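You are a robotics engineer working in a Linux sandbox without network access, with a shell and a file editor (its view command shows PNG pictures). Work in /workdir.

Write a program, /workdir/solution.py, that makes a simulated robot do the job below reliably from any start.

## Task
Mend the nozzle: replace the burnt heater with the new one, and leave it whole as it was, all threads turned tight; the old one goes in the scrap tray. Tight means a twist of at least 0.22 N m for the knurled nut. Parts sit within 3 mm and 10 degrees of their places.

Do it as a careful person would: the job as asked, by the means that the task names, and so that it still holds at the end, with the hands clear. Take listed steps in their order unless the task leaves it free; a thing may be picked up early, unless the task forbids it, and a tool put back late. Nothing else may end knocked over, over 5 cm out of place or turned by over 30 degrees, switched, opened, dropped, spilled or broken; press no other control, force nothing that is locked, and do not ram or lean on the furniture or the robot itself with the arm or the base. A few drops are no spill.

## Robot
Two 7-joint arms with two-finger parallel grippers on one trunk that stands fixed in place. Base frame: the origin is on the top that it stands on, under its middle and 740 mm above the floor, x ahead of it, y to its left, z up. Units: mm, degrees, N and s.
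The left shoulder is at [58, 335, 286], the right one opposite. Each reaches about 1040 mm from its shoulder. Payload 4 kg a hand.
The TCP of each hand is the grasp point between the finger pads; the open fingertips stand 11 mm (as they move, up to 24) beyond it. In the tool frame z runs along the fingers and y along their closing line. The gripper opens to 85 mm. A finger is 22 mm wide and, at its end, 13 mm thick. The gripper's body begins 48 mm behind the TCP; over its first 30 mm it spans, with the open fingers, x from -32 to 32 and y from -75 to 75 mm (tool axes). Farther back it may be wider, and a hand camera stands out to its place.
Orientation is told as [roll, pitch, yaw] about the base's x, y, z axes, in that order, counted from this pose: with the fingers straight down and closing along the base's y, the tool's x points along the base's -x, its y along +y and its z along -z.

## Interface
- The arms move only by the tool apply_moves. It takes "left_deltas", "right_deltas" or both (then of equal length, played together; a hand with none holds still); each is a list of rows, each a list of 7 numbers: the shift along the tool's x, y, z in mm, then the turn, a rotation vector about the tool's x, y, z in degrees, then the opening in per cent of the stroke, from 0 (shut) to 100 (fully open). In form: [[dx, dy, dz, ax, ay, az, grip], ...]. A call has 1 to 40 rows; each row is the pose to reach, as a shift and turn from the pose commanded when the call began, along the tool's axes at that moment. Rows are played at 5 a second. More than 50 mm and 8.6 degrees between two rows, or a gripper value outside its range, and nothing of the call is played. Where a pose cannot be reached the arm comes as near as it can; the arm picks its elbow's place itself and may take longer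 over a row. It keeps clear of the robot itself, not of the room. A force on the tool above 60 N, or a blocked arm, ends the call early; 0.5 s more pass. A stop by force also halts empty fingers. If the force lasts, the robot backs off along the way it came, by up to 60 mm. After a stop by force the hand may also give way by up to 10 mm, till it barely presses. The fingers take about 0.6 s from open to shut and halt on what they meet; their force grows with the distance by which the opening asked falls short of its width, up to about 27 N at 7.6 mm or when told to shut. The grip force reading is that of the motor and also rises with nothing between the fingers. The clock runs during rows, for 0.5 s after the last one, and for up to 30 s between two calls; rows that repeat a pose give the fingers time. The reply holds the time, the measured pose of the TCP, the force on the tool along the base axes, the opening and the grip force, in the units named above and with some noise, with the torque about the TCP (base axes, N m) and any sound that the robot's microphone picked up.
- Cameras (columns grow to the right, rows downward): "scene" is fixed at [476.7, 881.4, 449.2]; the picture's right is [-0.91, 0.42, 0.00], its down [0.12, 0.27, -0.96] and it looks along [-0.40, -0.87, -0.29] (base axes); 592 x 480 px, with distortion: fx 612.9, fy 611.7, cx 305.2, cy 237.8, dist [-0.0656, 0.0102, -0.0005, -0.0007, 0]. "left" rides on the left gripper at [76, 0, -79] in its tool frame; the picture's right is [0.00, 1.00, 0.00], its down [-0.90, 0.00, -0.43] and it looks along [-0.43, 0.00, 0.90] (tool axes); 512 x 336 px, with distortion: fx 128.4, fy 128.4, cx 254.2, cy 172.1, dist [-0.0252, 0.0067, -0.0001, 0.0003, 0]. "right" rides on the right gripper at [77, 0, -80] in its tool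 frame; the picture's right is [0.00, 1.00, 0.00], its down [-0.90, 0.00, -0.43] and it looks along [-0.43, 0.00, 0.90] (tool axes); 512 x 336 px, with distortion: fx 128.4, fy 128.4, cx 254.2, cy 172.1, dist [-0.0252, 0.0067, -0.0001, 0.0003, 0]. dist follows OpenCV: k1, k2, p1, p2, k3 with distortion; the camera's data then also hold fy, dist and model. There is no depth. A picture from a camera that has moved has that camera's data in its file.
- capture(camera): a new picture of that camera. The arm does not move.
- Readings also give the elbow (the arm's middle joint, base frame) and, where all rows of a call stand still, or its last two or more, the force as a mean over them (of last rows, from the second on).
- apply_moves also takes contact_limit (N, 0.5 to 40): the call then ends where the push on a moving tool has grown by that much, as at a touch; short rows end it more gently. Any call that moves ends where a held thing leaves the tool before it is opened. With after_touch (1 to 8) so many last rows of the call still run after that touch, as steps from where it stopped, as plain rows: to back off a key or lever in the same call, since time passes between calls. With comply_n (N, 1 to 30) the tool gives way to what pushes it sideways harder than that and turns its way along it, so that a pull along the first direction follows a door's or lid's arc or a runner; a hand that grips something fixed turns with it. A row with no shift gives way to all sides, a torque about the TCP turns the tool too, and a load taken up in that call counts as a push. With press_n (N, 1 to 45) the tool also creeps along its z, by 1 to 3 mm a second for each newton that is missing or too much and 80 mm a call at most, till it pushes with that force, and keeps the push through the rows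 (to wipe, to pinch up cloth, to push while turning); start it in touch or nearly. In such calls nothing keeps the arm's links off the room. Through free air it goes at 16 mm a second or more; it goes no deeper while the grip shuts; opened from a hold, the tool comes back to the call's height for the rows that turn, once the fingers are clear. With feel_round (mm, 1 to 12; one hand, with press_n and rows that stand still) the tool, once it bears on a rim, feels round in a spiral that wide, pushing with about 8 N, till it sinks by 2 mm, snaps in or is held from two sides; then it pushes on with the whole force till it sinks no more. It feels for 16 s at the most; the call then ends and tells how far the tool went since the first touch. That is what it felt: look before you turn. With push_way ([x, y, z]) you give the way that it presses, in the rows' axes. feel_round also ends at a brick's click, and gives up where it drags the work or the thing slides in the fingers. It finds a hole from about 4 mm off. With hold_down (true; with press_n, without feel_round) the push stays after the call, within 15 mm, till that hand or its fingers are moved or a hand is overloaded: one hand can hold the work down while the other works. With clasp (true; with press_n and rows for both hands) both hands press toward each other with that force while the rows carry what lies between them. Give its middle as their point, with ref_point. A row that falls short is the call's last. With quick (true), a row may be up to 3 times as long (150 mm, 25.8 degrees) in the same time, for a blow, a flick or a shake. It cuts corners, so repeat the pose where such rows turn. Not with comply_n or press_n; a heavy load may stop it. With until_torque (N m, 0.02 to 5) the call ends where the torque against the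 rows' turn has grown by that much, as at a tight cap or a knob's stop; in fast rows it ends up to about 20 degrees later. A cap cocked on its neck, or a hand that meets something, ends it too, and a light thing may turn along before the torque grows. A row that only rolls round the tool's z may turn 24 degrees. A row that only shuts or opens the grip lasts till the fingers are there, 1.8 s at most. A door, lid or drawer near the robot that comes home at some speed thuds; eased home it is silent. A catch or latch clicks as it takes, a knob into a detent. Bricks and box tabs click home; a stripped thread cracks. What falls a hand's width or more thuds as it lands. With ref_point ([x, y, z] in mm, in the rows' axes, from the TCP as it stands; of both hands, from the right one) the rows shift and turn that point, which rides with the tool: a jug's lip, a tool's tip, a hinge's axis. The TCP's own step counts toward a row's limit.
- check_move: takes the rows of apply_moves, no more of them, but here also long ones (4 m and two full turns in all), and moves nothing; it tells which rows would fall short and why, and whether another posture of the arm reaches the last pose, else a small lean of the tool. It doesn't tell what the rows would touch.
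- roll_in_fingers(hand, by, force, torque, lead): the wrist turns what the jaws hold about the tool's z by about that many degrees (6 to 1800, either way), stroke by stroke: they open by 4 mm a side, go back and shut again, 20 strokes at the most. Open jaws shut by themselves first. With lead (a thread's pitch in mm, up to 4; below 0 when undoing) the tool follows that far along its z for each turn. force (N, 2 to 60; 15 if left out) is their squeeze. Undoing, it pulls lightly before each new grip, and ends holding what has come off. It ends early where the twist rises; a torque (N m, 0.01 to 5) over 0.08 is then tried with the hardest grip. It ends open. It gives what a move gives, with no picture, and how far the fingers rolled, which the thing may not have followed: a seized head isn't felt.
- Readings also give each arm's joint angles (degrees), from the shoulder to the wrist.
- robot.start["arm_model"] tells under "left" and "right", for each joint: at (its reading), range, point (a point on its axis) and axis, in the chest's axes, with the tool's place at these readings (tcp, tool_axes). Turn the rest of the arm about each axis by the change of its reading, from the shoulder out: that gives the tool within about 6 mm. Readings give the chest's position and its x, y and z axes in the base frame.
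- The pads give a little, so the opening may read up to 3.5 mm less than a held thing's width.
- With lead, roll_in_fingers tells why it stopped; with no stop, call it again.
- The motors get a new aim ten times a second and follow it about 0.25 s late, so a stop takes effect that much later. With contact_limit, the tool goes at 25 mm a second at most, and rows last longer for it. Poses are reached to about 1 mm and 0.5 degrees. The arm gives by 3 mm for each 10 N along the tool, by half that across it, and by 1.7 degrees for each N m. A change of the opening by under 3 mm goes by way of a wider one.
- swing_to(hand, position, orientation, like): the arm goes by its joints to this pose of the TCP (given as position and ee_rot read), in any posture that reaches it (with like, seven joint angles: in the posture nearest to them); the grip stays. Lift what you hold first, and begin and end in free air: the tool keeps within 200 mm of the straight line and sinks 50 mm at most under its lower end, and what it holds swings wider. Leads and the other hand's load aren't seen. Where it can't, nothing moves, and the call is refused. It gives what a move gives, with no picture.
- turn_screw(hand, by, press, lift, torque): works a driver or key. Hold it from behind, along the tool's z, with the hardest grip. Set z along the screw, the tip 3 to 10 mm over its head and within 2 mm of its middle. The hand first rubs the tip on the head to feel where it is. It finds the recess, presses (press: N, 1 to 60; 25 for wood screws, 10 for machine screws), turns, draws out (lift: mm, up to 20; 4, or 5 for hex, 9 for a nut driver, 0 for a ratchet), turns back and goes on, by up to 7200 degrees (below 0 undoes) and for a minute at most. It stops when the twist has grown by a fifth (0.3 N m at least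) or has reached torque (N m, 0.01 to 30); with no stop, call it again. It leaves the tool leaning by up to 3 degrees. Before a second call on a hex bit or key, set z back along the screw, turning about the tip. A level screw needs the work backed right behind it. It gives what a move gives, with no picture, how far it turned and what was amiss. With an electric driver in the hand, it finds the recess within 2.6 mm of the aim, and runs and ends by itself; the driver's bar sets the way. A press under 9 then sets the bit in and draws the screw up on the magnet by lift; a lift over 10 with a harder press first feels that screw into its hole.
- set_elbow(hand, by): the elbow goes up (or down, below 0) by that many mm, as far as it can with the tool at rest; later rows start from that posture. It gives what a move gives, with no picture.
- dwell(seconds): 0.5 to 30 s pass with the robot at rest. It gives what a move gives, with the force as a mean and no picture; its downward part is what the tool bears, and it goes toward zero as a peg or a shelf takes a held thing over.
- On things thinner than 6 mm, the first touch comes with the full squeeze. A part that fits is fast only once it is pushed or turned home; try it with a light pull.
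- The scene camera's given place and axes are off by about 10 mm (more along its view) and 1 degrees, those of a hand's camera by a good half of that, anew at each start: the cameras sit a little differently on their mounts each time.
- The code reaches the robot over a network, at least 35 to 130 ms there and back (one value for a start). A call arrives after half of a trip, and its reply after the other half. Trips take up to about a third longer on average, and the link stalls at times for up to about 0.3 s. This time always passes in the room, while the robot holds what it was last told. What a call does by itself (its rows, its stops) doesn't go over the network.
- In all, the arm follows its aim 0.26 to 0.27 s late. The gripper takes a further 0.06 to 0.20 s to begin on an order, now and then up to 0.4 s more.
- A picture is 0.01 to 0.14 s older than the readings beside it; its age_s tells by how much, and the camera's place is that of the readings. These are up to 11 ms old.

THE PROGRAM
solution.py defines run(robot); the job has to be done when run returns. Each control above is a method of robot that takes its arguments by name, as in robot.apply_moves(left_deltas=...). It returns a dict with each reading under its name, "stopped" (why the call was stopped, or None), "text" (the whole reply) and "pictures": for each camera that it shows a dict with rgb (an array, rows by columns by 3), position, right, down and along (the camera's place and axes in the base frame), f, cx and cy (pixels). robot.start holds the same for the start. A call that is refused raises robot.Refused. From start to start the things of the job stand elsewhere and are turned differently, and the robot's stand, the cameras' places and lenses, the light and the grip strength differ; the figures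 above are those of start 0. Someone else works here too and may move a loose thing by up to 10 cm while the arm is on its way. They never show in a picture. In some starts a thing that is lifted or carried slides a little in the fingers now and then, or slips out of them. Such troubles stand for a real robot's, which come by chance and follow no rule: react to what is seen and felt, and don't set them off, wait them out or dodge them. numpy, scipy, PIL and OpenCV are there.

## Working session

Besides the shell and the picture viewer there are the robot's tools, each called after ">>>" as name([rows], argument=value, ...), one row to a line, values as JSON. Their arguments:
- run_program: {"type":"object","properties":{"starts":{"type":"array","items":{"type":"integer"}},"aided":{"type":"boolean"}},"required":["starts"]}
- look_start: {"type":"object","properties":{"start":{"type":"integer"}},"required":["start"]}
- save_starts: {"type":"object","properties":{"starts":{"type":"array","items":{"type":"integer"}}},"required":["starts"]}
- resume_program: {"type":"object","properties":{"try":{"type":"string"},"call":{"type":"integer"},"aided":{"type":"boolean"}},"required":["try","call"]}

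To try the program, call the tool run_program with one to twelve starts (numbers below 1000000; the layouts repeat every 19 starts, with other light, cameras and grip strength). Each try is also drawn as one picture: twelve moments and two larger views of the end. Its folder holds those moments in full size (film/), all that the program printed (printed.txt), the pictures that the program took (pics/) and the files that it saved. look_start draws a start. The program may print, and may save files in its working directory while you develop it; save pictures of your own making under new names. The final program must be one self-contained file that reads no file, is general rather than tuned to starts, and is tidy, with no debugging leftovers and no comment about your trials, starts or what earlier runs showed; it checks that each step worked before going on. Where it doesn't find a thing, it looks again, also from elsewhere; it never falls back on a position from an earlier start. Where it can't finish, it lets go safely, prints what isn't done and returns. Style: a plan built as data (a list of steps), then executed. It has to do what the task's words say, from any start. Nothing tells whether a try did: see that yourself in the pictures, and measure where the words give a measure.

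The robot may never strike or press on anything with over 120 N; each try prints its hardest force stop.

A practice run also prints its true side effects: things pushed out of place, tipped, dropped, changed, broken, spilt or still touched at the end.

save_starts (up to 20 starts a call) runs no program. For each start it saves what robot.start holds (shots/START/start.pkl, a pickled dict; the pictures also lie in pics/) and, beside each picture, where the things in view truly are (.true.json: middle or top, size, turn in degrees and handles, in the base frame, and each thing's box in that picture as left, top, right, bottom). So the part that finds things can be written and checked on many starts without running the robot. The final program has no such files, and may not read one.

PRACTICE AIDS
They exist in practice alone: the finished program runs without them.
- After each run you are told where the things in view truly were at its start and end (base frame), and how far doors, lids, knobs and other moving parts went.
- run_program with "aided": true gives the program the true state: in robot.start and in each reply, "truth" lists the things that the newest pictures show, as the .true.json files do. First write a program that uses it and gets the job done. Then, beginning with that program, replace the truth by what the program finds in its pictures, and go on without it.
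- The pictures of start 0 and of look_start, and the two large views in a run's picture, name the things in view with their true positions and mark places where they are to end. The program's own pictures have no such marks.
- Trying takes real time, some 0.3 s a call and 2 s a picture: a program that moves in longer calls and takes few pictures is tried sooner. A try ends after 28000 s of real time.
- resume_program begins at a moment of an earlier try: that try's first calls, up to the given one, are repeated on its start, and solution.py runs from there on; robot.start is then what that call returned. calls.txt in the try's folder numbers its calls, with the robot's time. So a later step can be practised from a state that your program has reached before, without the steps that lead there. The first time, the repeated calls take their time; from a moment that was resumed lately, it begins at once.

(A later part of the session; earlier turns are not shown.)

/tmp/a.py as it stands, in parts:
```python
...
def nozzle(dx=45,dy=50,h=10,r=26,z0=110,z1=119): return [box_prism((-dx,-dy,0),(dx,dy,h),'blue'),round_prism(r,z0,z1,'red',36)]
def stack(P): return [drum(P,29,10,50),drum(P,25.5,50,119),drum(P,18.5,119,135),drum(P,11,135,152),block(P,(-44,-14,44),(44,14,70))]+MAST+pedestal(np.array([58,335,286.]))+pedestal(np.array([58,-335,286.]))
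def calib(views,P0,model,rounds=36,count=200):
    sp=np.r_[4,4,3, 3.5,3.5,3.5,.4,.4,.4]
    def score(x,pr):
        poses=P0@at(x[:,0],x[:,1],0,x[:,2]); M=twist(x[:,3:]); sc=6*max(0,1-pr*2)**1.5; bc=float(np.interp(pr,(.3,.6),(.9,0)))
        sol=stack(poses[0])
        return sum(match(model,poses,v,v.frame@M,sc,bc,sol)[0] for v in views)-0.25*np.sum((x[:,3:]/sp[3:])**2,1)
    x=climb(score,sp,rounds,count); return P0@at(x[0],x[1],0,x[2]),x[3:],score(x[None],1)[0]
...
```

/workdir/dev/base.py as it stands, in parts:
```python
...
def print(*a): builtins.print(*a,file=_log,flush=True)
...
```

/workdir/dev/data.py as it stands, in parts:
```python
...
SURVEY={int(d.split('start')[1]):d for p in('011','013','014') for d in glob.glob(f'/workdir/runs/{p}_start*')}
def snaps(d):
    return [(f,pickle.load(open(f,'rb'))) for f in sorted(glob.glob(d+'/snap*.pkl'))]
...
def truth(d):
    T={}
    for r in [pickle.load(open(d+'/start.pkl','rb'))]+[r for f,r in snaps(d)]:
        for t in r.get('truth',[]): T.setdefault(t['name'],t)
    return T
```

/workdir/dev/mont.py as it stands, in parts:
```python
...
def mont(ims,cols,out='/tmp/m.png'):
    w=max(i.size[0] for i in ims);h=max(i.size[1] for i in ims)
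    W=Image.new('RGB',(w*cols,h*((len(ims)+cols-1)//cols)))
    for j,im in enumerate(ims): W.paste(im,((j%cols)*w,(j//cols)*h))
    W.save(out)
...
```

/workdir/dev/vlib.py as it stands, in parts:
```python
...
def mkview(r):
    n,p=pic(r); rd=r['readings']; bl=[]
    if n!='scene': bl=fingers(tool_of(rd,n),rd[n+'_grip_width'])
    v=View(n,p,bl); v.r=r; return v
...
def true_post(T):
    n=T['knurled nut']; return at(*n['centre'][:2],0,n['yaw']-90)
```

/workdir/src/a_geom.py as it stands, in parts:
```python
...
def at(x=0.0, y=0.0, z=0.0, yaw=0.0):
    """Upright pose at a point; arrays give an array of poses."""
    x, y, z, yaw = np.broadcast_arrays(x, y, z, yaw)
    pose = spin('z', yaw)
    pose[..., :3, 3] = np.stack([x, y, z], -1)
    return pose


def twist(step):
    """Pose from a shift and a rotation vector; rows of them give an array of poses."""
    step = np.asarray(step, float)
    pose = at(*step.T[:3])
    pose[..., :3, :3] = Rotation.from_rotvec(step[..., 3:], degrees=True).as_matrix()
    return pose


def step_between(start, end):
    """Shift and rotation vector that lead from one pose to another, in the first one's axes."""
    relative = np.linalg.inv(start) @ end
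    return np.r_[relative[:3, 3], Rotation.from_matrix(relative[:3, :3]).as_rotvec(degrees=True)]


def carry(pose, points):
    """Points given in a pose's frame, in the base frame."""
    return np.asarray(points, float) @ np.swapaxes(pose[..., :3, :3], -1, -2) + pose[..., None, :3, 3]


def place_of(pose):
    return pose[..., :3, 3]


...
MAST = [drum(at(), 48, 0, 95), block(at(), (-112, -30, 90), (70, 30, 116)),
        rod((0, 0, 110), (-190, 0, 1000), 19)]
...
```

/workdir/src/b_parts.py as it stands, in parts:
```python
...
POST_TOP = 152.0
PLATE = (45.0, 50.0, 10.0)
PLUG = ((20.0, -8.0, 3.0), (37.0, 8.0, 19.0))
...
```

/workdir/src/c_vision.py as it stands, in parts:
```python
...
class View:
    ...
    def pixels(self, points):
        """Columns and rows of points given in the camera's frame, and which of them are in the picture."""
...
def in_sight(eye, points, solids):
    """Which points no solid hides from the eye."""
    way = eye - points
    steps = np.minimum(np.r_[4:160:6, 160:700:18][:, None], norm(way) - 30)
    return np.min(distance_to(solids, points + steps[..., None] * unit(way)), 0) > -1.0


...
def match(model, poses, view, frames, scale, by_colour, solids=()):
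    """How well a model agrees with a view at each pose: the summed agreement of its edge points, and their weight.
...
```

```bash
cd /workdir; cat dev/logx.py dev/data.py dev/vlib.py dev/trutheyes.py dev/mont.py dev/build.sh dev/offplan.py; cat /tmp/a.py; ls shots | head -30; ls runs/016_start1 | head -80
```

```text
# ================= dev only
import builtins, pickle, time
_log = open('log.txt', 'w')
def log(*a): builtins.print(*a, file=_log, flush=True)
class Spy:
    """wraps the robot: logs calls, saves pictures with the truth"""
    def __init__(s, robot):
        s.r = robot; s.start = robot.start; s.Refused = robot.Refused; s.n = 0; s.t0 = time.time(); s.last = dict(robot.start); s.calls = 0; s.truth = {}
        s.note(robot.start)
        pickle.dump(robot.start, open('start.pkl', 'wb'))
    def note(s, r):
        for t in r.get('truth', []):
            if 'centre' in t or t['name']=='scrap tray':
                o = s.truth.get(t['name']); s.truth[t['name']] = t
    def __getattr__(s, name):
        def f(**kw):
            t = time.time()
            try: r = getattr(s.r, name)(**kw)
            except s.Refused as e:
                s.calls += 1
                log('   #%d REFUSED' % s.calls, name, str(e)[:300]); raise
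            s.calls += 1; s.note(r)
            if name == 'capture':
                pickle.dump(dict(r, readings={k: v for k, v in s.last.items() if k not in ('pictures', 'text', 'truth', 'arm_model')}, known=dict(s.truth), tag=getattr(s, 'tag', None) if 'tag' in s.__dict__ else None), open('snap%03d_%s.pkl' % (s.n, kw['camera']), 'wb'))
                log('   #%d snap%03d_%s' % (s.calls, s.n, kw['camera'])); s.n += 1
            elif name == 'check_move':
                if 'fall short' in r['text']: log('   #%d check' % s.calls, r['text'][:100], '...', r['text'][-160:])
            else:
                s.last.update(r)
                h = kw.get('hand') or [k[:-7] for k in kw if k.endswith('_deltas')][0]
                ex = {k: v for k, v in r.items() if not k.startswith(('left', 'right', 'chest')) and k not in ('text', 'truth', 'pictures', 'stopped', 'time_s') and not k.startswith('stopped')}
                log(('   #%d %s %s t%.0f/%.0f p%s r%s F%s T%.2f w%.1f q%s %s %s' % (s.calls, name[:5], h[0], r['time_s'], time.time() - s.t0, r[h + '_position'], r[h + '_ee_rot'], r.get(h + '_mean force', r[h + '_wrist_force']), r[h + '_wrist_torque'][2], r[h + '_grip_width'], [round(q) for q in r[h + '_joint angles']], (r['stopped'] or '').replace('stopped in row', 'STOP').replace('; the commanded pose is now the measured one', '').replace(' (left hand)', '').replace(' (right hand)', '').replace('the force on the tool changed by as much as was asked; the commanded pose now lies on the row\'s line, as far along as the tool got', 'touch'), ex or '')).replace(',', ''))
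            return r
        return f
import glob,pickle,os,numpy as np
SURVEY={int(d.split('start')[1]):d for p in('011','013','014') for d in glob.glob(f'/workdir/runs/{p}_start*')}
def snaps(d):
    return [(f,pickle.load(open(f,'rb'))) for f in sorted(glob.glob(d+'/snap*.pkl'))]
def pic(r): return list(r['pictures'].items())[0]
def truth(d):
    T={}
    for r in [pickle.load(open(d+'/start.pkl','rb'))]+[r for f,r in snaps(d)]:
        for t in r.get('truth',[]): T.setdefault(t['name'],t)
    return T
import sys,time; sys.path.insert(0,'/workdir/dev')
from data import *
from mont import mont
from PIL import Image,ImageDraw
import os
for n in('a_geom','b_parts','c_vision','d_arm','e_plan','e_eyes'):
    if os.path.exists(f'/workdir/src/{n}.py'): exec(compile(open(f'/workdir/src/{n}.py').read(),n,'exec'))
np.set_printoptions(suppress=True,precision=2,linewidth=200)
def tool_of(rd,n):
    P=at(*rd[n+'_position']); P[:3,:3]=Rotation.from_euler('xyz',rd[n+'_ee_rot'],degrees=True).as_matrix(); return P@FINGERS_DOWN
def fingers(tool,w):
    tip=fingertip(w); out=[block(tool,(-32,-70,-80),(32,70,-48))]
    for s in(0,180): out+=[block(tool@spin('z',s),(-13,w/2-1,tip-45),(13,w/2+15,tip+2)),block(tool@spin('z',s),(-21,w/2+3,-60),(21,w/2+35,tip-36))]
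    return out
def mkview(r):
    n,p=pic(r); rd=r['readings']; bl=[]
    if n!='scene': bl=fingers(tool_of(rd,n),rd[n+'_grip_width'])
    v=View(n,p,bl); v.r=r; return v
def draw(model,pose,view,frame,solids=None,half=45,sc=4,text=''):
    T=np.linalg.inv(frame)@pose; u,v,_=view.pixels(carry(T@model[-1].pose,[(0,0,model[-1].height/2)])); 
    u2,v2,_=view.pixels(carry(T@model[0].pose,[(0,0,model[0].height/2)])); x0,y0=int((u[0]+u2[0])/2-half),int((v[0]+v2[0])/2-half)
    im=Image.fromarray(view.picture['rgb']).crop((x0,y0,x0+2*half,y0+2*half)).resize((2*half*sc,)*2,Image.BICUBIC); d=ImageDraw.Draw(im)
    for pr in model:
        Tc=T@pr.pose; e=place_of(np.linalg.inv(Tc))[None]; P,o,k=edges(pr,e); ok=k[0]>0
        if solids: ok&=in_sight(place_of(frame),carry(pose@pr.pose,P[0]),solids+view.blockers)
        u,v,_=view.pixels(carry(Tc,P[0]))
        for a,b,kk in zip(u[ok],v[ok],k[0][ok]):
            a,b=(a+.5-x0)*sc,(b+.5-y0)*sc; d.ellipse([a-1.2,b-1.2,a+1.2,b+1.2],fill=(0,255,0) if kk==1 else (0,255,255))
    d.text((2,2),text,fill=(255,0,255)); return im
def true_post(T):
    n=T['knurled nut']; return at(*n['centre'][:2],0,n['yaw']-90)


TN={'nut':'knurled nut','ring':'clamp ring','guard':'heat guard','burnt heater':'burnt heater','new heater':'heater'}
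def true_pose(t,part):
    P=at(*t['centre'],t['yaw']-90)@at(-11.5*(part.key=='plug'),0,-part.height/2)
    return P
class Eyes:
    def __init__(s,robot,bench): s.robot,s.bench=robot,bench
    def look(s,cam,**tag):
        s.robot.tag=dict(tag,post=s.bench.post,tray=s.bench.tray,parts={n:(p.place,p.pose) for n,p in s.bench.parts.items()})
        r=s.robot.capture(camera=cam); s.now={t['name']:t for t in r.get('truth',[])}; return r
    def find_fixtures(s):
        B,T=s.bench,s.robot.truth
        n=T['knurled nut']; B.post=at(*n['centre'][:2],0,n['yaw']-90)
        t=T['scrap tray']; B.tray=at(*t.get('top',t.get('centre'))[:2],0,t['yaw'])
        t=T['leaflet']; B.leaflet=at(*t['centre'][:2],0,t['yaw'])@at(0,-96.5,0)
        for p in B.parts.values(): p.pose=B.seat(p)
        s.search(B.parts['new heater'],False)
    def measure_nozzle(s,views): pass
    def is_bare(s,spot,r): return True
    def search(s,part,look=True):
        if look:
            for c in('left','right','scene'): s.look(c,why='search',part=part.name)
        t=s.robot.truth[TN[part.name]]; P=true_pose(t,part); log('search',t)
        if t['tilt']>20 and (part.key or t['tilt']<170):
            a=s.bench.worker
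            for z,yw in ((300,0),(200,60),(130,-50),(130,40)):
                g=tool_pose(*t['centre'][:2],z,np.mean(s.bench.work_yaws)+yw)
                if a.room(g,85,s.bench.obstacles(a))>5 and not a.travel(g,s.bench.obstacles(a)): s.look(a.name,why='lying',part=part.name); log(s.robot.truth[TN[part.name]])
            raise s.robot.Refused('lying '+part.name)
        part.place='post' if norm(place_of(P-s.bench.post)[:2])<6 else 'bench'
        if part.place=='bench' and P[2,3]<2: P[2,3]=0
        part.pose=P
    def confirm(s,arm,part):
        s.look(arm.name,why='confirm',part=part.name); t=s.robot.truth[TN[part.name]]; P=true_pose(t,part); P[2,3]=part.pose[2,3]
        log('confirm',part.name,(place_of(P-part.pose)).round(1),round(wrap(yaw_of(P)-yaw_of(part.pose)),1),t['tilt'],TN[part.name] in s.now)
        part.pose=P
    def check_hold(s,arm):
        part=arm.part; s.look(arm.name,why='hold',part=part.name,hold=arm.hold); t=s.robot.truth[TN[part.name]]; P=true_pose(t,part)
        d=step_between(arm.pose@arm.hold,P); log('hold',part.name,d[:3].round(1),round(d[5],1),'tilt',t['tilt'],TN[part.name] in s.now)
        if TN[part.name] in s.now and norm(d[:3])>1.8:
            H=np.linalg.inv(arm.pose)@P; arm.hold[[0,2],3]=H[[0,2],3]; log('SLID')
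    def check_placed(s,arm,part):
        s.look(arm.name,why='placed',part=part.name); t=s.robot.truth[TN[part.name]]; P=true_pose(t,part)
        log('placed',part.name,(place_of(P-part.pose)).round(1),round(wrap(yaw_of(P)-yaw_of(part.pose)),1),t['tilt'],TN[part.name] in s.now)
_run=run
def run(robot):
    _run(Spy(robot))
import sys,glob,pickle,numpy as np
from PIL import Image,ImageDraw
def load(f):
    r=pickle.load(open(f,'rb')); return list(r['pictures'].values())[0]
def mont(ims,cols,out='/tmp/m.png'):
    w=max(i.size[0] for i in ims);h=max(i.size[1] for i in ims)
    W=Image.new('RGB',(w*cols,h*((len(ims)+cols-1)//cols)))
    for j,im in enumerate(ims): W.paste(im,((j%cols)*w,(j//cols)*h))
    W.save(out)
if __name__=='__main__':
    # mont.py out cols scale x0,y0,x1,y1 files...
    out,cols,sc,box=sys.argv[1],int(sys.argv[2]),float(sys.argv[3]),sys.argv[4]
    ims=[]
    for f in sys.argv[5:]:
        im=Image.fromarray(load(f)['rgb']) if f.endswith('pkl') else Image.open(f).convert('RGB')
        if box!='-': im=im.crop(tuple(map(int,box.split(','))))
        im=im.resize((int(im.size[0]*sc),int(im.size[1]*sc)),Image.BICUBIC)
        ImageDraw.Draw(im).text((3,3),'/'.join(f.split('/')[-2:]),fill=(255,0,255)); ims.append(im)
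    mont(ims,cols,out)
#!/bin/bash
# build.sh aided|dev
cd /workdir
case $1 in
aided) cat src/a_geom.py src/b_parts.py src/d_arm.py src/e_plan.py src/f_job.py dev/logx.py dev/trutheyes.py > solution.py;;
esac
python -c "import ast;ast.parse(open('solution.py').read())"
import sys,time; sys.path.insert(0,'/workdir/dev')
from data import *
exec(''.join(open(f'/workdir/src/{n}.py').read() for n in('a_geom','b_parts','d_arm','e_plan')))
np.set_printoptions(suppress=True,precision=0,linewidth=200)
class R: pass
def setup(s):
    d=SURVEY[s]; T=truth(d); r=R(); r.start=pickle.load(open(d+'/start.pkl','rb'))
    arms=[Arm(r,n,dict(r.start)) for n in('left','right')]; B=Bench(arms)
    n=T['knurled nut']; B.post=at(*n['centre'][:2],0,n['yaw']-90)
    t=T['scrap tray']; B.tray=at(*t.get('top',t.get('centre'))[:2],0,t['yaw'])
    t=T['leaflet']; B.leaflet=at(*t['centre'][:2],0,t['yaw'])@at(0,-96.5,0)
    for p in B.parts.values(): p.pose=B.seat(p)
    t=T['heater']; B.parts['new heater'].pose=at(*t['centre'][:2],0,t['yaw']-90)@at(-11.5)
    return B
def route(B,arm,goal,w,part=None):
    t=time.time(); r=next(arm.routes(goal,w,B.obstacles(arm)),None); arm.aim=goal
    return 'NONE' if r is None else '%d%s'%(len(r),'(%.1fs)'%(time.time()-t) if time.time()-t>.3 else '')
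if __name__=='__main__':
  for s in (map(int,sys.argv[1:]) if sys.argv[1:] else sorted(SURVEY)):
    B=setup(s); B.choose_worker()
    print(s,B.worker.name,B.work_yaws[[0,-1]],place_of(B.post)[:2])
    for a in B.arms: a.aim=a.rest_pose()
    for name,place in(('nut','bench'),('ring','bench'),('guard','bench'),('burnt heater','tray'),('new heater','post'),('guard','post'),('ring','post'),('nut','post')):
        p=B.parts[name]
        for k in range(3):
            t=time.time()
            try: m=B.next_move(p,place,lambda *a:True)
            except Trouble as e: print('  ',e); break
            t=time.time()-t; a=m.arm; o=[x for x in B.arms if x is not a][0]; r0=route(B,o,o.rest_pose(),85)
            r1=route(B,a,raised(p.pose@m.grip,hover_height(p.pose,p.place)),p.clear_opening); a.part=p; a.hold=np.linalg.inv(m.grip); src=p.pose; p.place='hand'
            r2=route(B,a,raised(m.goal@m.grip,hover_height(m.goal,m.place)),2*p.radius); a.part=None
            if m.score<9 or m.place!=place or 'NONE' in (r0,r1,r2) or len(sys.argv)>1: print('  ',name,m.place,a.name,'%.0f'%m.score,tool_numbers(src@m.grip),tool_numbers(m.goal@m.grip),r0,r1,r2,'%.1fs'%t)
            p.pose,p.place=m.goal,m.place
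            if m.place==place: break
exec(open('/workdir/dev/vlib.py').read())
def nozzle(dx=45,dy=50,h=10,r=26,z0=110,z1=119): return [box_prism((-dx,-dy,0),(dx,dy,h),'blue'),round_prism(r,z0,z1,'red',36)]
def stack(P): return [drum(P,29,10,50),drum(P,25.5,50,119),drum(P,18.5,119,135),drum(P,11,135,152),block(P,(-44,-14,44),(44,14,70))]+MAST+pedestal(np.array([58,335,286.]))+pedestal(np.array([58,-335,286.]))
def calib(views,P0,model,rounds=36,count=200):
    sp=np.r_[4,4,3, 3.5,3.5,3.5,.4,.4,.4]
    def score(x,pr):
        poses=P0@at(x[:,0],x[:,1],0,x[:,2]); M=twist(x[:,3:]); sc=6*max(0,1-pr*2)**1.5; bc=float(np.interp(pr,(.3,.6),(.9,0)))
        sol=stack(poses[0])
        return sum(match(model,poses,v,v.frame@M,sc,bc,sol)[0] for v in views)-0.25*np.sum((x[:,3:]/sp[3:])**2,1)
    x=climb(score,sp,rounds,count); return P0@at(x[0],x[1],0,x[2]),x[3:],score(x[None],1)[0]
if __name__=='__main__':
  ims=[]
  for s in (1,4,5,6,7,10,11,12):
    S=snaps(SURVEY[s]); V=[mkview(r) for f,r in S]; k=[v.camera for v in V].index('scene'); W=V[k+1:]; T=truth(SURVEY[s]); P=true_post(T)
    t=time.time(); F,m,sc=calib(W,P@at(4,-3,0,3),nozzle())
    print(s,len(W),step_between(P,F)[[0,1,5]],m,round(sc,1),round(time.time()-t,1))
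    if s in(1,6,11): ims+=[draw(nozzle(),F,v,v.frame@twist(m),stack(F),55,3) for v in W[1:6]]
  mont(ims,5)
0
1
10
11
12
13
14
15
16
17
18
2
3
4
5
6
7
8
9
calls.txt
film
film.png
log.txt
pics
printed.txt
snap000_right.pkl
snap001_right.pkl
snap002_left.pkl
snap003_left.pkl
snap004_left.pkl
snap005_scene.pkl
snap006_left.pkl
snap007_left.pkl
snap008_left.pkl
snap009_left.pkl
snap010_left.pkl
snap011_left.pkl
snap012_left.pkl
snap013_left.pkl
snap014_left.pkl
snap015_left.pkl
snap016_left.pkl
snap017_left.pkl
snap018_left.pkl
snap019_left.pkl
snap020_left.pkl
snap021_left.pkl
snap022_left.pkl
snap023_left.pkl
snap024_left.pkl
snap025_left.pkl
snap026_right.pkl
snap027_scene.pkl
solution.py
start.pkl
```

```bash
cd /workdir; python dev/mont.py /tmp/m.png 3 1 - runs/016_start1/snap00[0-8]*.pkl; cat runs/016_start1/log.txt | cut -c1-170 | grep -v '#' | head -60; cat runs/016_start1/printed.txt | head
```

```text
== look round the bench
== find the nozzle, the tray and the leaflet
search {'name': 'heater', 'centre': [197.0, -363.0, 25.0], 'size': [41.0, 64.0, 50.0], 'yaw': -19.0, 'tilt': 0, 'foot_top_z': [0.0, 50.0]}
== measure the nozzle
== unscrew the nut
undone 1560.0
== set the nut aside
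hold nut [-1.   1.  -4.1] 114.9 tilt 2 True
SLID
placed nut [0.  0.  0.5] 115.0 0 True
== set the clamp ring aside
hold ring [0.2 0.4 0.6] -0.1 tilt 0 True
placed ring [-1.   0.   0.5] -1.0 0 True
== set the heat guard aside
hold guard [-0.1  0.4  0.5] 0.0 tilt 0 True
placed guard [ 0. -1.  0.] 0.0 0 True
== put the burnt heater in the scrap tray
hold burnt heater [ 0.  -0.  -0.3] 0.1 tilt 0 True
placed burnt heater [-0.5  0.   0. ] 0.0 0 True
== fit the new heater
confirm new heater [0. 0. 0.] 0.0 0 True
hold new heater [ 0.3 -0.6  0.5] -0.1 tilt 0 True
seated new heater -0.2
placed new heater [0.5 0.  0. ] 0.0 0 True
== refit the heat guard
confirm guard [ 0. -1.  0.] 0.0 0 True
hold guard [ 0.2  0.4 -0.3] -1.0 tilt 0 True
seated guard 0.0
placed guard [0. 0. 0.] -1.0 0 True
== refit the clamp ring
confirm ring [-1.  0.  0.] -1.0 0 True
TROUBLE the left arm did not get there: stopped in row 6 (left hand): the held thing left the tool; the commanded pose is now the measured one
search {'name': 'clamp ring', 'centre': [126.0, -295.0, 5.0], 'size': [52.0, 52.0, 9.0], 'yaw': -66.0, 'tilt': 180, 'foot_top_z': [0.0, 9.0]}
Stopped: lying ring. Not done: refit the clamp ring; set the nut on its thread; screw the nut tight; take the hands away.
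```

View /tmp/m.png

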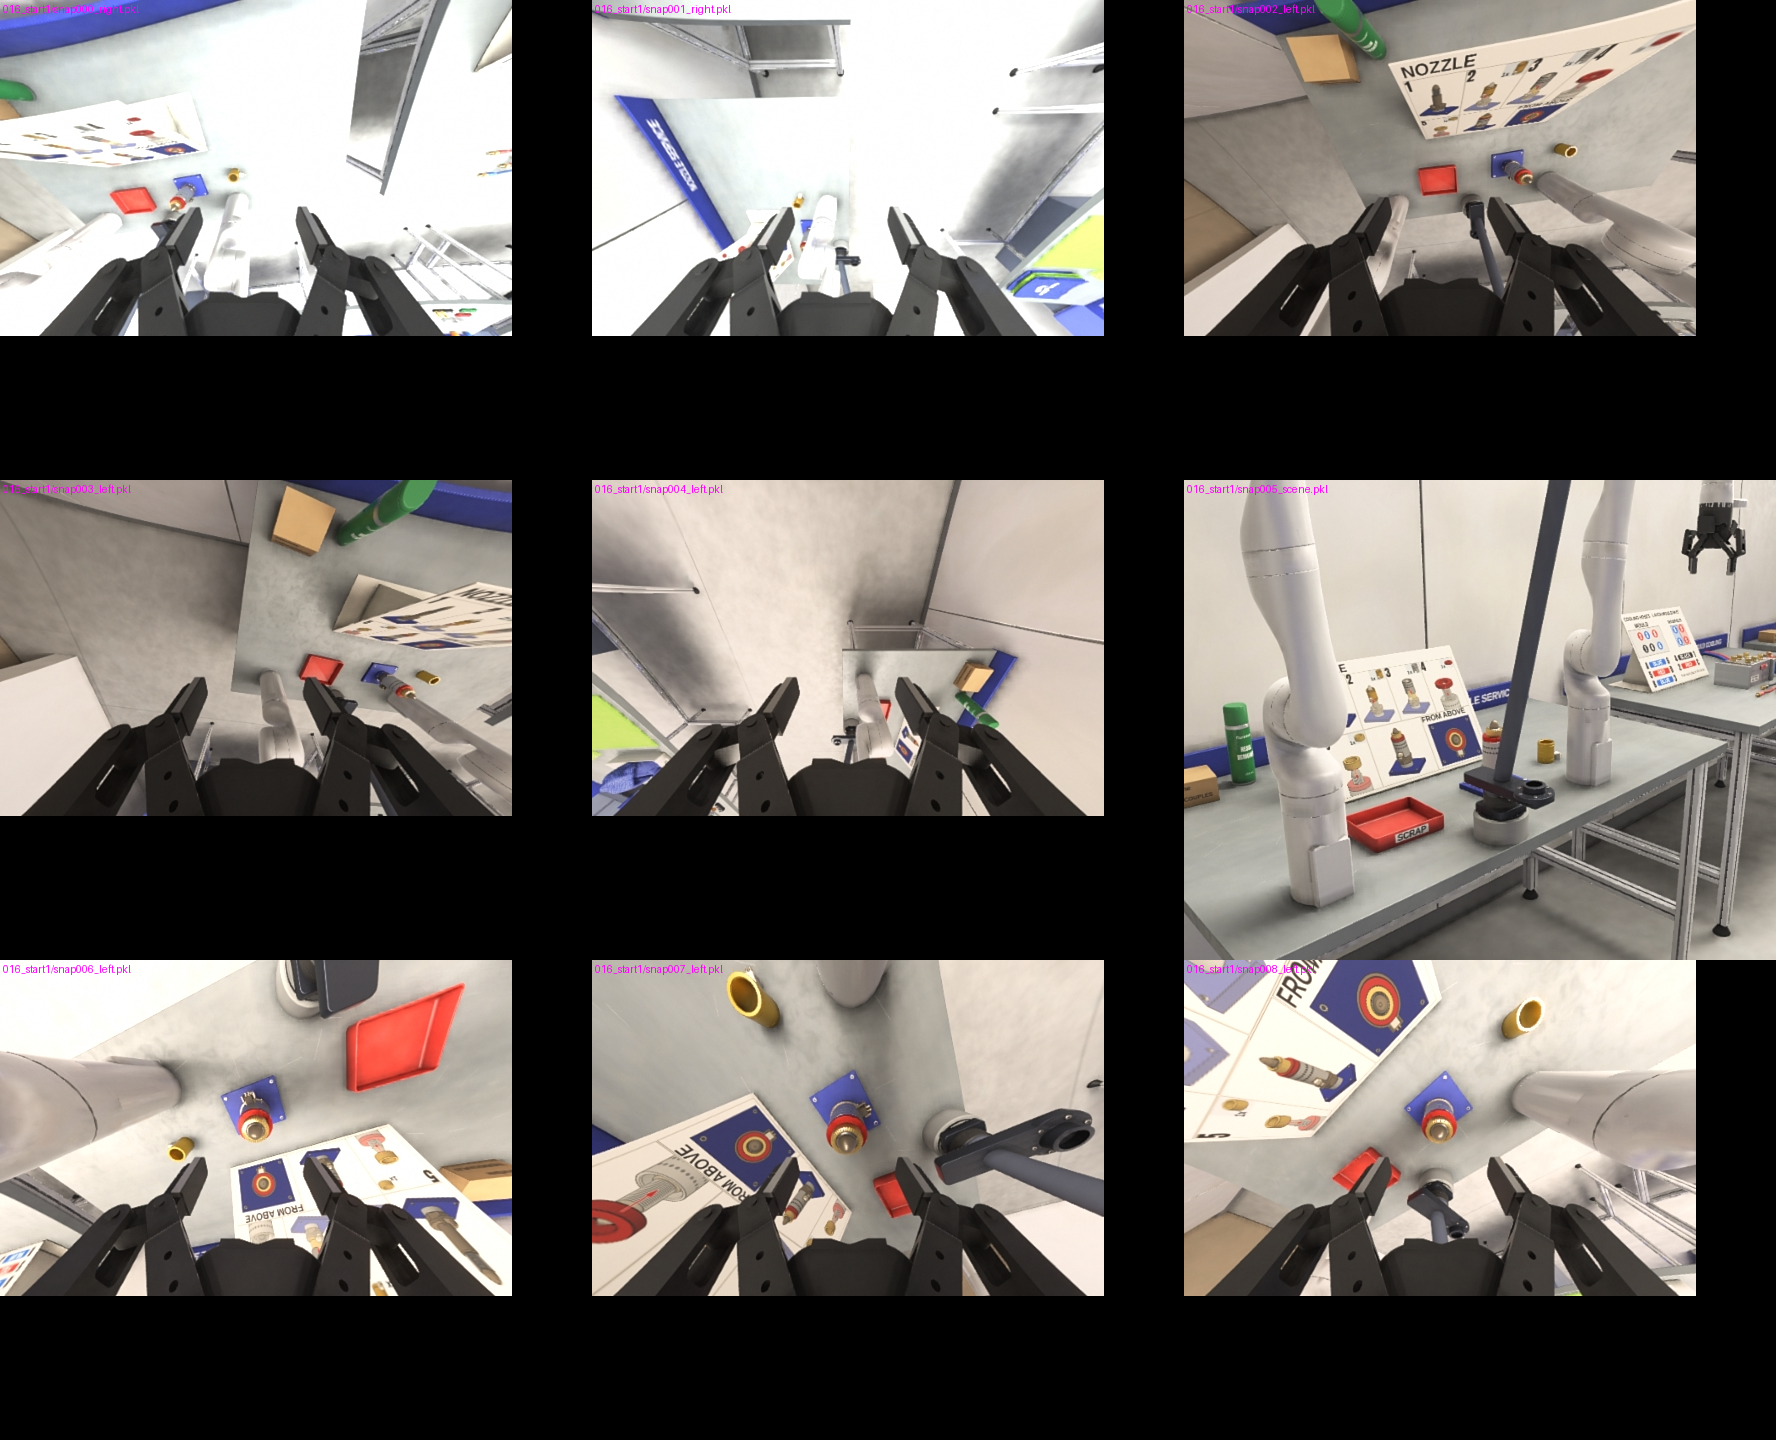

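```bash
cd /workdir; export OMP_NUM_THREADS=1; sed -i 's/^PLATE = (45.0, 50.0, 10.0)/PLATE = (50.0, 60.0, 10.0)/' src/b_parts.py
cat > /tmp/b.py <<'E'
exec(open('/tmp/a.py').read().split("if __name__")[0])
for s in (1,4,5,6,7,10,11,12):
    S=snaps(SURVEY[s]); V=[mkview(r) for f,r in S]; k=[v.camera for v in V].index('scene'); W=V[k+1:]; T=truth(SURVEY[s]); P=true_post(T)
    t=time.time(); F,m,sc=calib(W,P@at(4,-3,0,3),nozzle(50,60))
    f=lambda **k: sum(match(nozzle(**dict(dict(dx=50,dy=60),**k)),F[None],v,v.frame[None]@twist(m),0,0,stack(F))[0][0] for v in W)
    best=lambda key,vals: vals[int(np.argmax([f(**{key:x}) for x in vals]))]
    print(s,len(W),step_between(P,F)[[0,1,5]],m,round(sc,1),round(time.time()-t,1),best('dx',np.arange(46,54,.5)),best('dy',np.arange(56,64,.5)),best('h',np.arange(4,16,1.)),best('r',np.arange(24,28,.25)),best('z1',np.arange(115,123,.5)))
E
python /tmp/b.py; cat shots/1/pics/*scene*.true.json | head -c 2500
```

```text
1 6 [-0.05 -0.79 -0.04] [-1.36  1.29  4.63 -0.    0.33  0.08] 223.0 3.4 50.5 60.5 12.0 25.75 118.5
4 6 [ 0.55  0.64 -0.21] [-4.04 -3.52 -3.3  -0.42  0.   -0.17] 226.1 3.6 50.5 61.0 12.0 25.75 118.0
5 6 [ 0.9  -0.21  0.03] [ 5.11  2.89  7.02 -0.35  0.32  0.16] 233.3 3.8 51.0 60.5 12.0 26.0 118.5
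6 6 [ 0.31  0.56 -0.48] [ 2.62 -2.22 -3.08 -0.09  0.69 -0.02] 229.4 3.8 51.0 60.5 11.0 26.0 118.5
7 6 [-0.24 -0.27 -0.03] [-0.21  0.37  1.72 -0.37  0.08  0.17] 240.6 3.2 50.5 60.5 11.0 26.0 118.5
10 6 [-0.31 -0.57 -0.62] [ 0.76 -6.65 -4.72 -0.11  0.11  0.02] 229.1 3.0 50.5 60.0 12.0 25.75 118.0
11 6 [-0.66 -0.11  0.73] [ 5.03 -3.4  -1.36 -0.26 -0.08  0.18] 220.3 2.9 50.5 60.5 12.0 25.75 118.5
12 6 [-0.59 -0.25 -0.56] [ 0.44  2.29 -4.8  -0.13  0.46  0.3 ] 225.5 3.1 50.5 61.0 12.0 25.75 118.0
{"time_s": 0.0, "things": [{"name": "heater", "centre": [197.0, -363.0, 25.0], "size": [41.0, 64.0, 50.0], "yaw": -19.0, "tilt": 0, "foot_top_z": [0.0, 50.0], "box": [353, 259, 378, 284]}, {"name": "heat guard", "centre": [170.0, -150.0, 80.0], "size": [52.0, 52.0, 60.0], "yaw": -90.0, "tilt": 0, "foot_top_z": [50.0, 110.0], "box": [298, 260, 315, 289]}, {"name": "clamp ring", "centre": [170.0, -150.0, 115.0], "size": [52.0, 52.0, 9.0], "yaw": -90.0, "tilt": 0, "foot_top_z": [110.0, 119.0], "box": [298, 252, 316, 263]}, {"name": "knurled nut", "centre": [170.0, -150.0, 126.0], "size": [37.0, 37.0, 15.0], "yaw": -90.0, "tilt": 0, "foot_top_z": [119.0, 134.0], "box": [302, 246, 318, 257]}, {"name": "burnt heater", "centre": [158.0, -150.0, 75.0], "size": [41.0, 64.0, 50.0], "yaw": -90.0, "tilt": 0, "foot_top_z": [50.0, 100.0]}, {"name": "scrap tray", "top": [150.0, 130.0, 4.0], "size": [142.0, 112.0], "yaw": -93.0}, {"name": "leaflet", "centre": [411.0, -65.0, 133.0], "size": [420.0, 193.0, 265.0], "yaw": -91.0, "tilt": 0, "foot_top_z": [0.0, 265.0], "box": [110, 165, 298, 325]}]}
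```

```bash
cd /workdir; export OMP_NUM_THREADS=1; sed -i 's/^PLATE = (50.0, 60.0, 10.0)/PLATE = (50.0, 60.0, 12.0)/' src/b_parts.py
python dev/mont.py /tmp/m.png 4 3 175,100,335,250 runs/016_start1/snap01[0-9]*.pkl runs/016_start1/snap02[0-5]*.pkl
```

```text
(no output)
```

View /tmp/m.png

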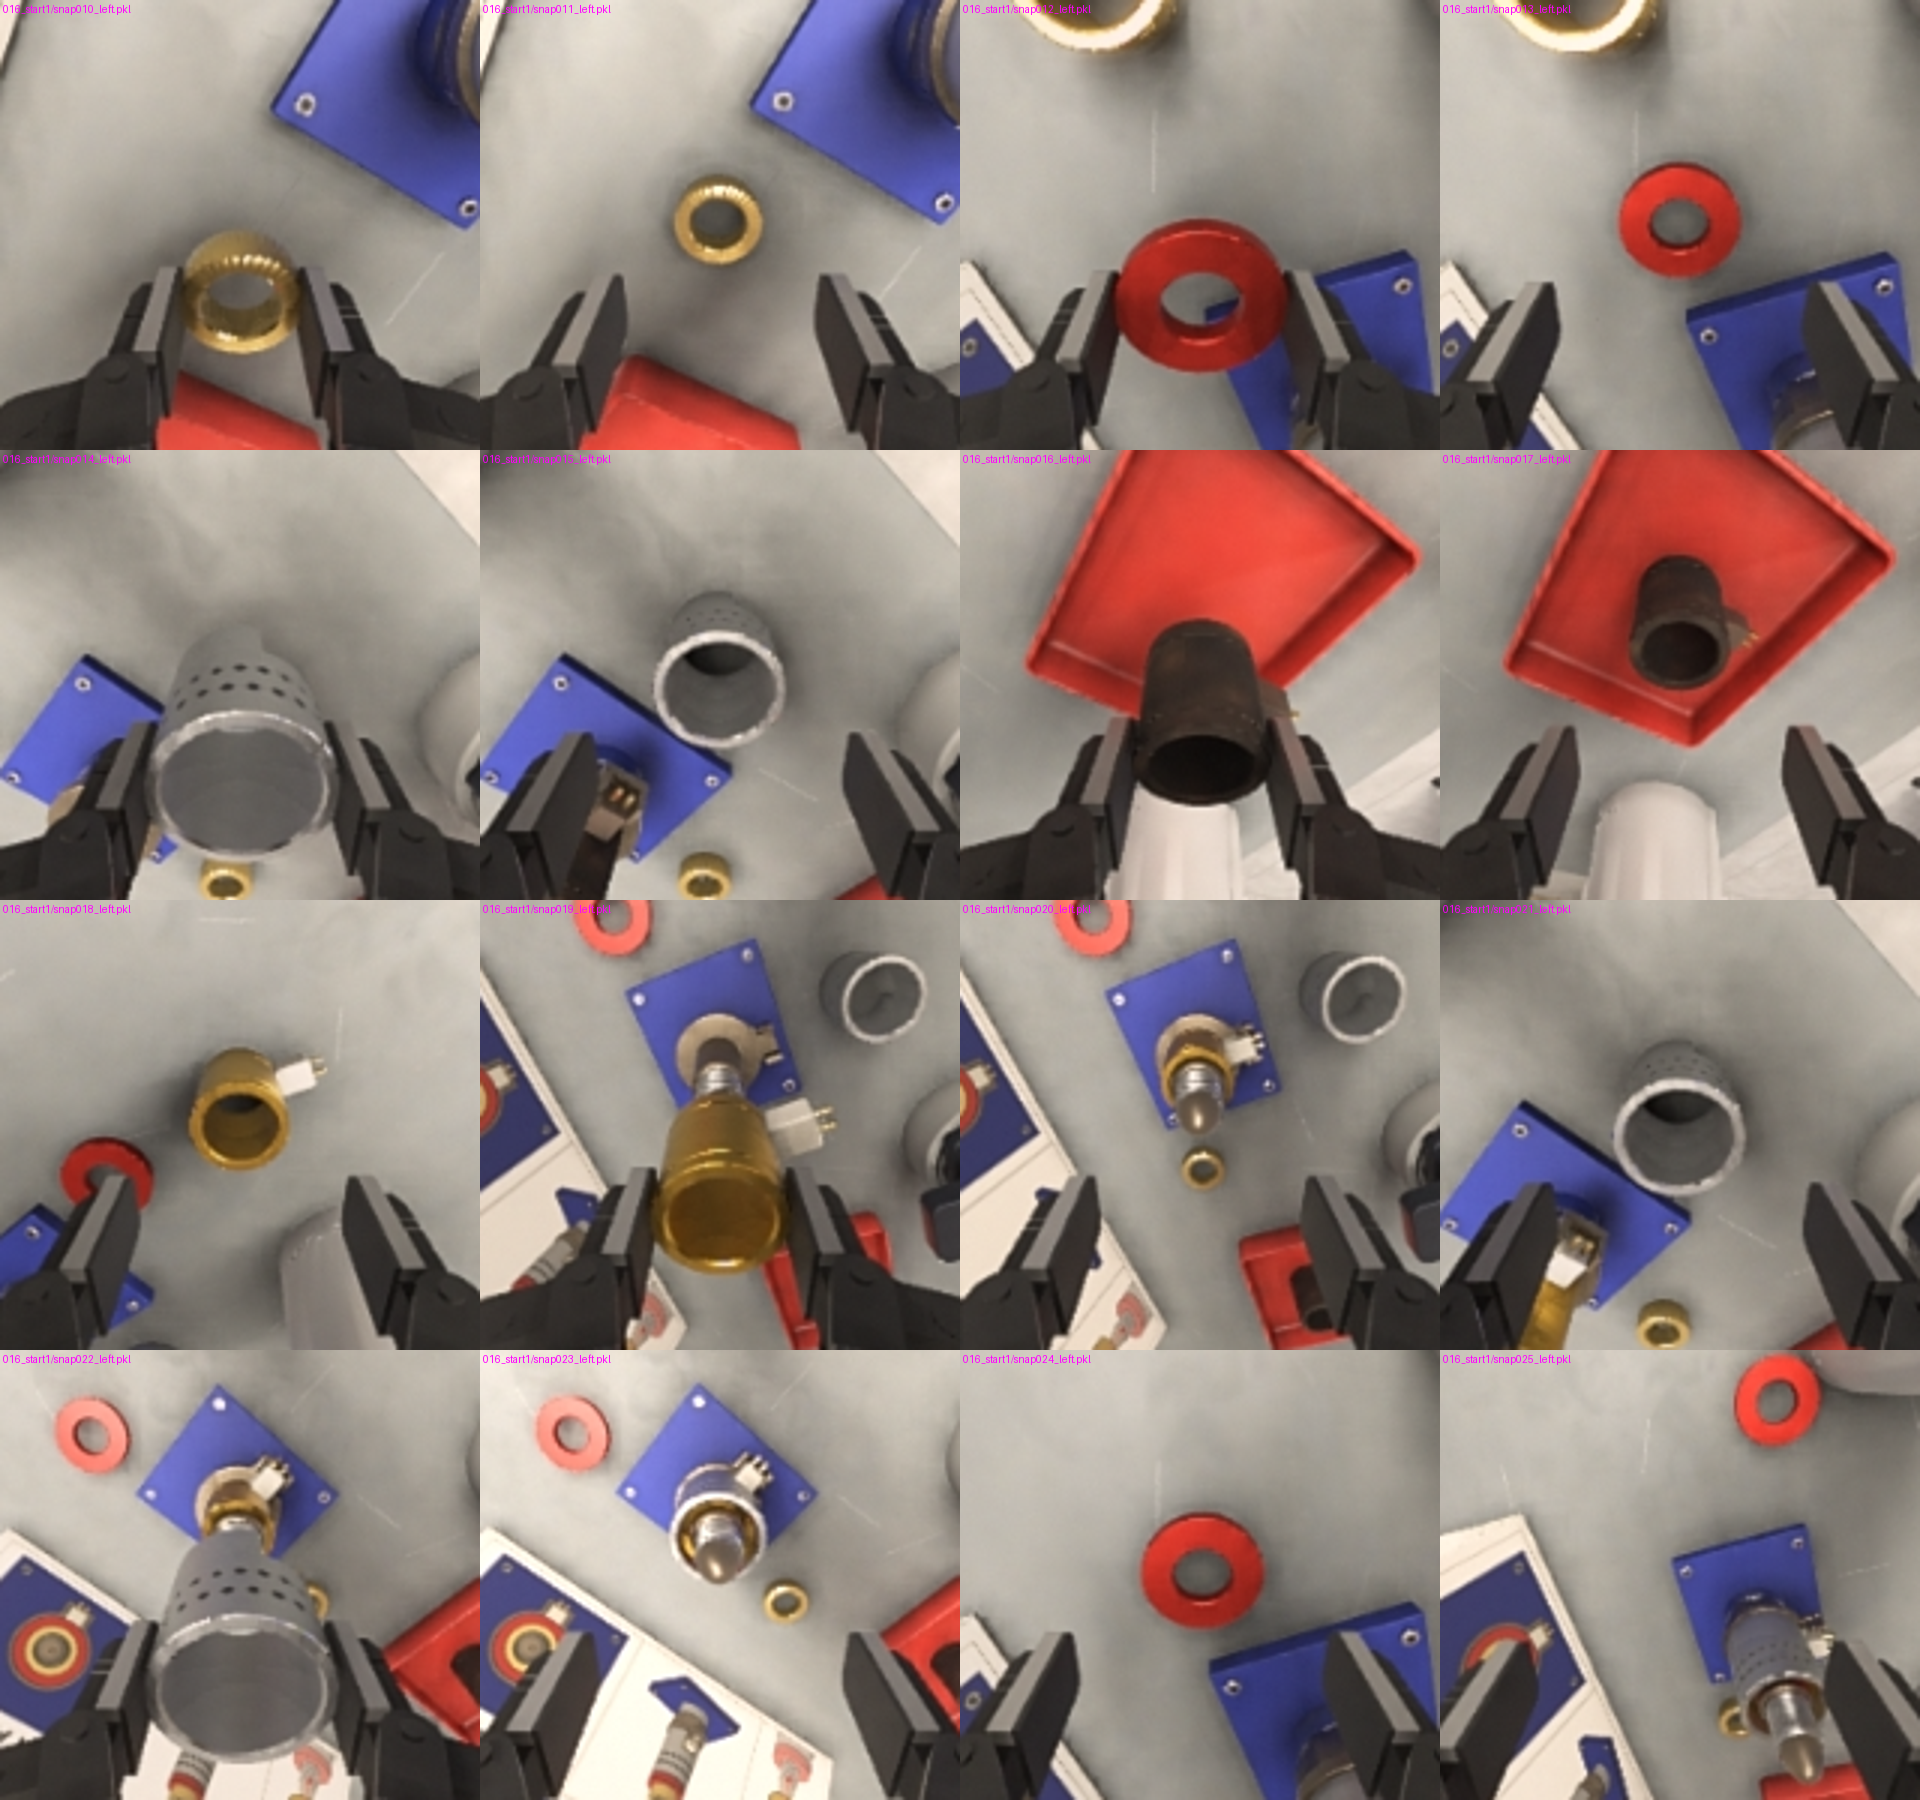

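```bash
cd /workdir; export OMP_NUM_THREADS=1; cat > /tmp/c.py <<'E'
exec(open('/workdir/dev/vlib.py').read())
ims=[]
for s in sorted(SURVEY):
    S=snaps(SURVEY[s]); V=[mkview(r) for f,r in S]; T=truth(SURVEY[s]); c=np.array(T['heater']['centre'])
    print(s,len(V),''.join(v.camera[0] for v in V),[int(np.median(v.picture['rgb'][:188])) for v in V])
    c2=[]
    for v in V:
        if v.camera=='scene': continue
        p=carry(np.linalg.inv(v.frame),[c]); u,w,ok=v.pixels(p)
        if ok[0] and in_sight(place_of(v.frame),c[None],v.blockers+MAST)[0]: c2.append((p[0,2],u[0],w[0],v))
    c2.sort(key=lambda t:t[0])
    for d,u,w,v in c2[:2]:
        h=32; im=Image.fromarray(v.picture['rgb']).crop((int(u-h),int(w-h),int(u+h),int(w+h))).resize((192,192),Image.BICUBIC); ImageDraw.Draw(im).text((2,2),f'{s} {d:.0f}',fill=(255,0,255)); ims.append(im)
mont(ims,10)
E
python /tmp/c.py
```

```text
0 14 lllrrrsrrrrrrr [200, 213, 208, 188, 194, 165, 165, 210, 189, 178, 171, 148, 192, 204]
1 12 rrlllsllllll [253, 253, 150, 138, 194, 210, 194, 170, 173, 189, 196, 156]
2 12 rrlllsllllll [176, 169, 147, 137, 175, 205, 162, 149, 126, 130, 139, 161]
3 12 rrlllsllllll [195, 187, 177, 140, 183, 201, 179, 141, 190, 153, 155, 188]
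4 12 rrlllsllllll [147, 183, 138, 130, 198, 219, 171, 138, 165, 150, 151, 165]
5 12 rrlllsllllll [192, 180, 172, 148, 191, 198, 169, 157, 152, 194, 198, 154]
6 12 llrrrsrrrrrr [211, 206, 209, 201, 182, 195, 199, 182, 202, 149, 139, 202]
7 12 llrrrsrrrrrr [188, 196, 229, 242, 209, 176, 210, 210, 244, 172, 172, 214]
8 12 llrrrsrrrrrr [136, 173, 175, 172, 186, 181, 188, 176, 194, 194, 198, 181]
9 12 llrrrsrrrrrr [120, 154, 146, 152, 191, 208, 150, 162, 146, 158, 160, 160]
10 12 llrrrsrrrrrr [226, 212, 189, 194, 182, 204, 168, 185, 161, 147, 139, 172]
11 12 rrlllsllllll [131, 162, 152, 142, 192, 205, 189, 133, 169, 144, 140, 172]
12 12 llrrrsrrrrrr [211, 203, 189, 174, 171, 222, 172, 148, 168, 152, 149, 177]
13 12 llrrrsrrrrrr [221, 211, 187, 175, 167, 189, 147, 179, 161, 152, 126, 179]
14 12 rrlllsllllll [171, 207, 166, 123, 186, 169, 171, 151, 196, 139, 144, 173]
15 12 rrlllsllllll [160, 172, 156, 119, 168, 181, 155, 152, 148, 139, 127, 148]
16 14 lllrrrsrrrrrrr [200, 207, 187, 182, 195, 176, 157, 203, 169, 164, 160, 156, 182, 185]
17 12 rrlllsllllll [187, 196, 139, 132, 183, 163, 178, 164, 159, 173, 183, 138]
18 14 rrrlllslllllll [208, 217, 184, 196, 186, 195, 131, 160, 175, 165, 168, 164, 167, 171]
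```

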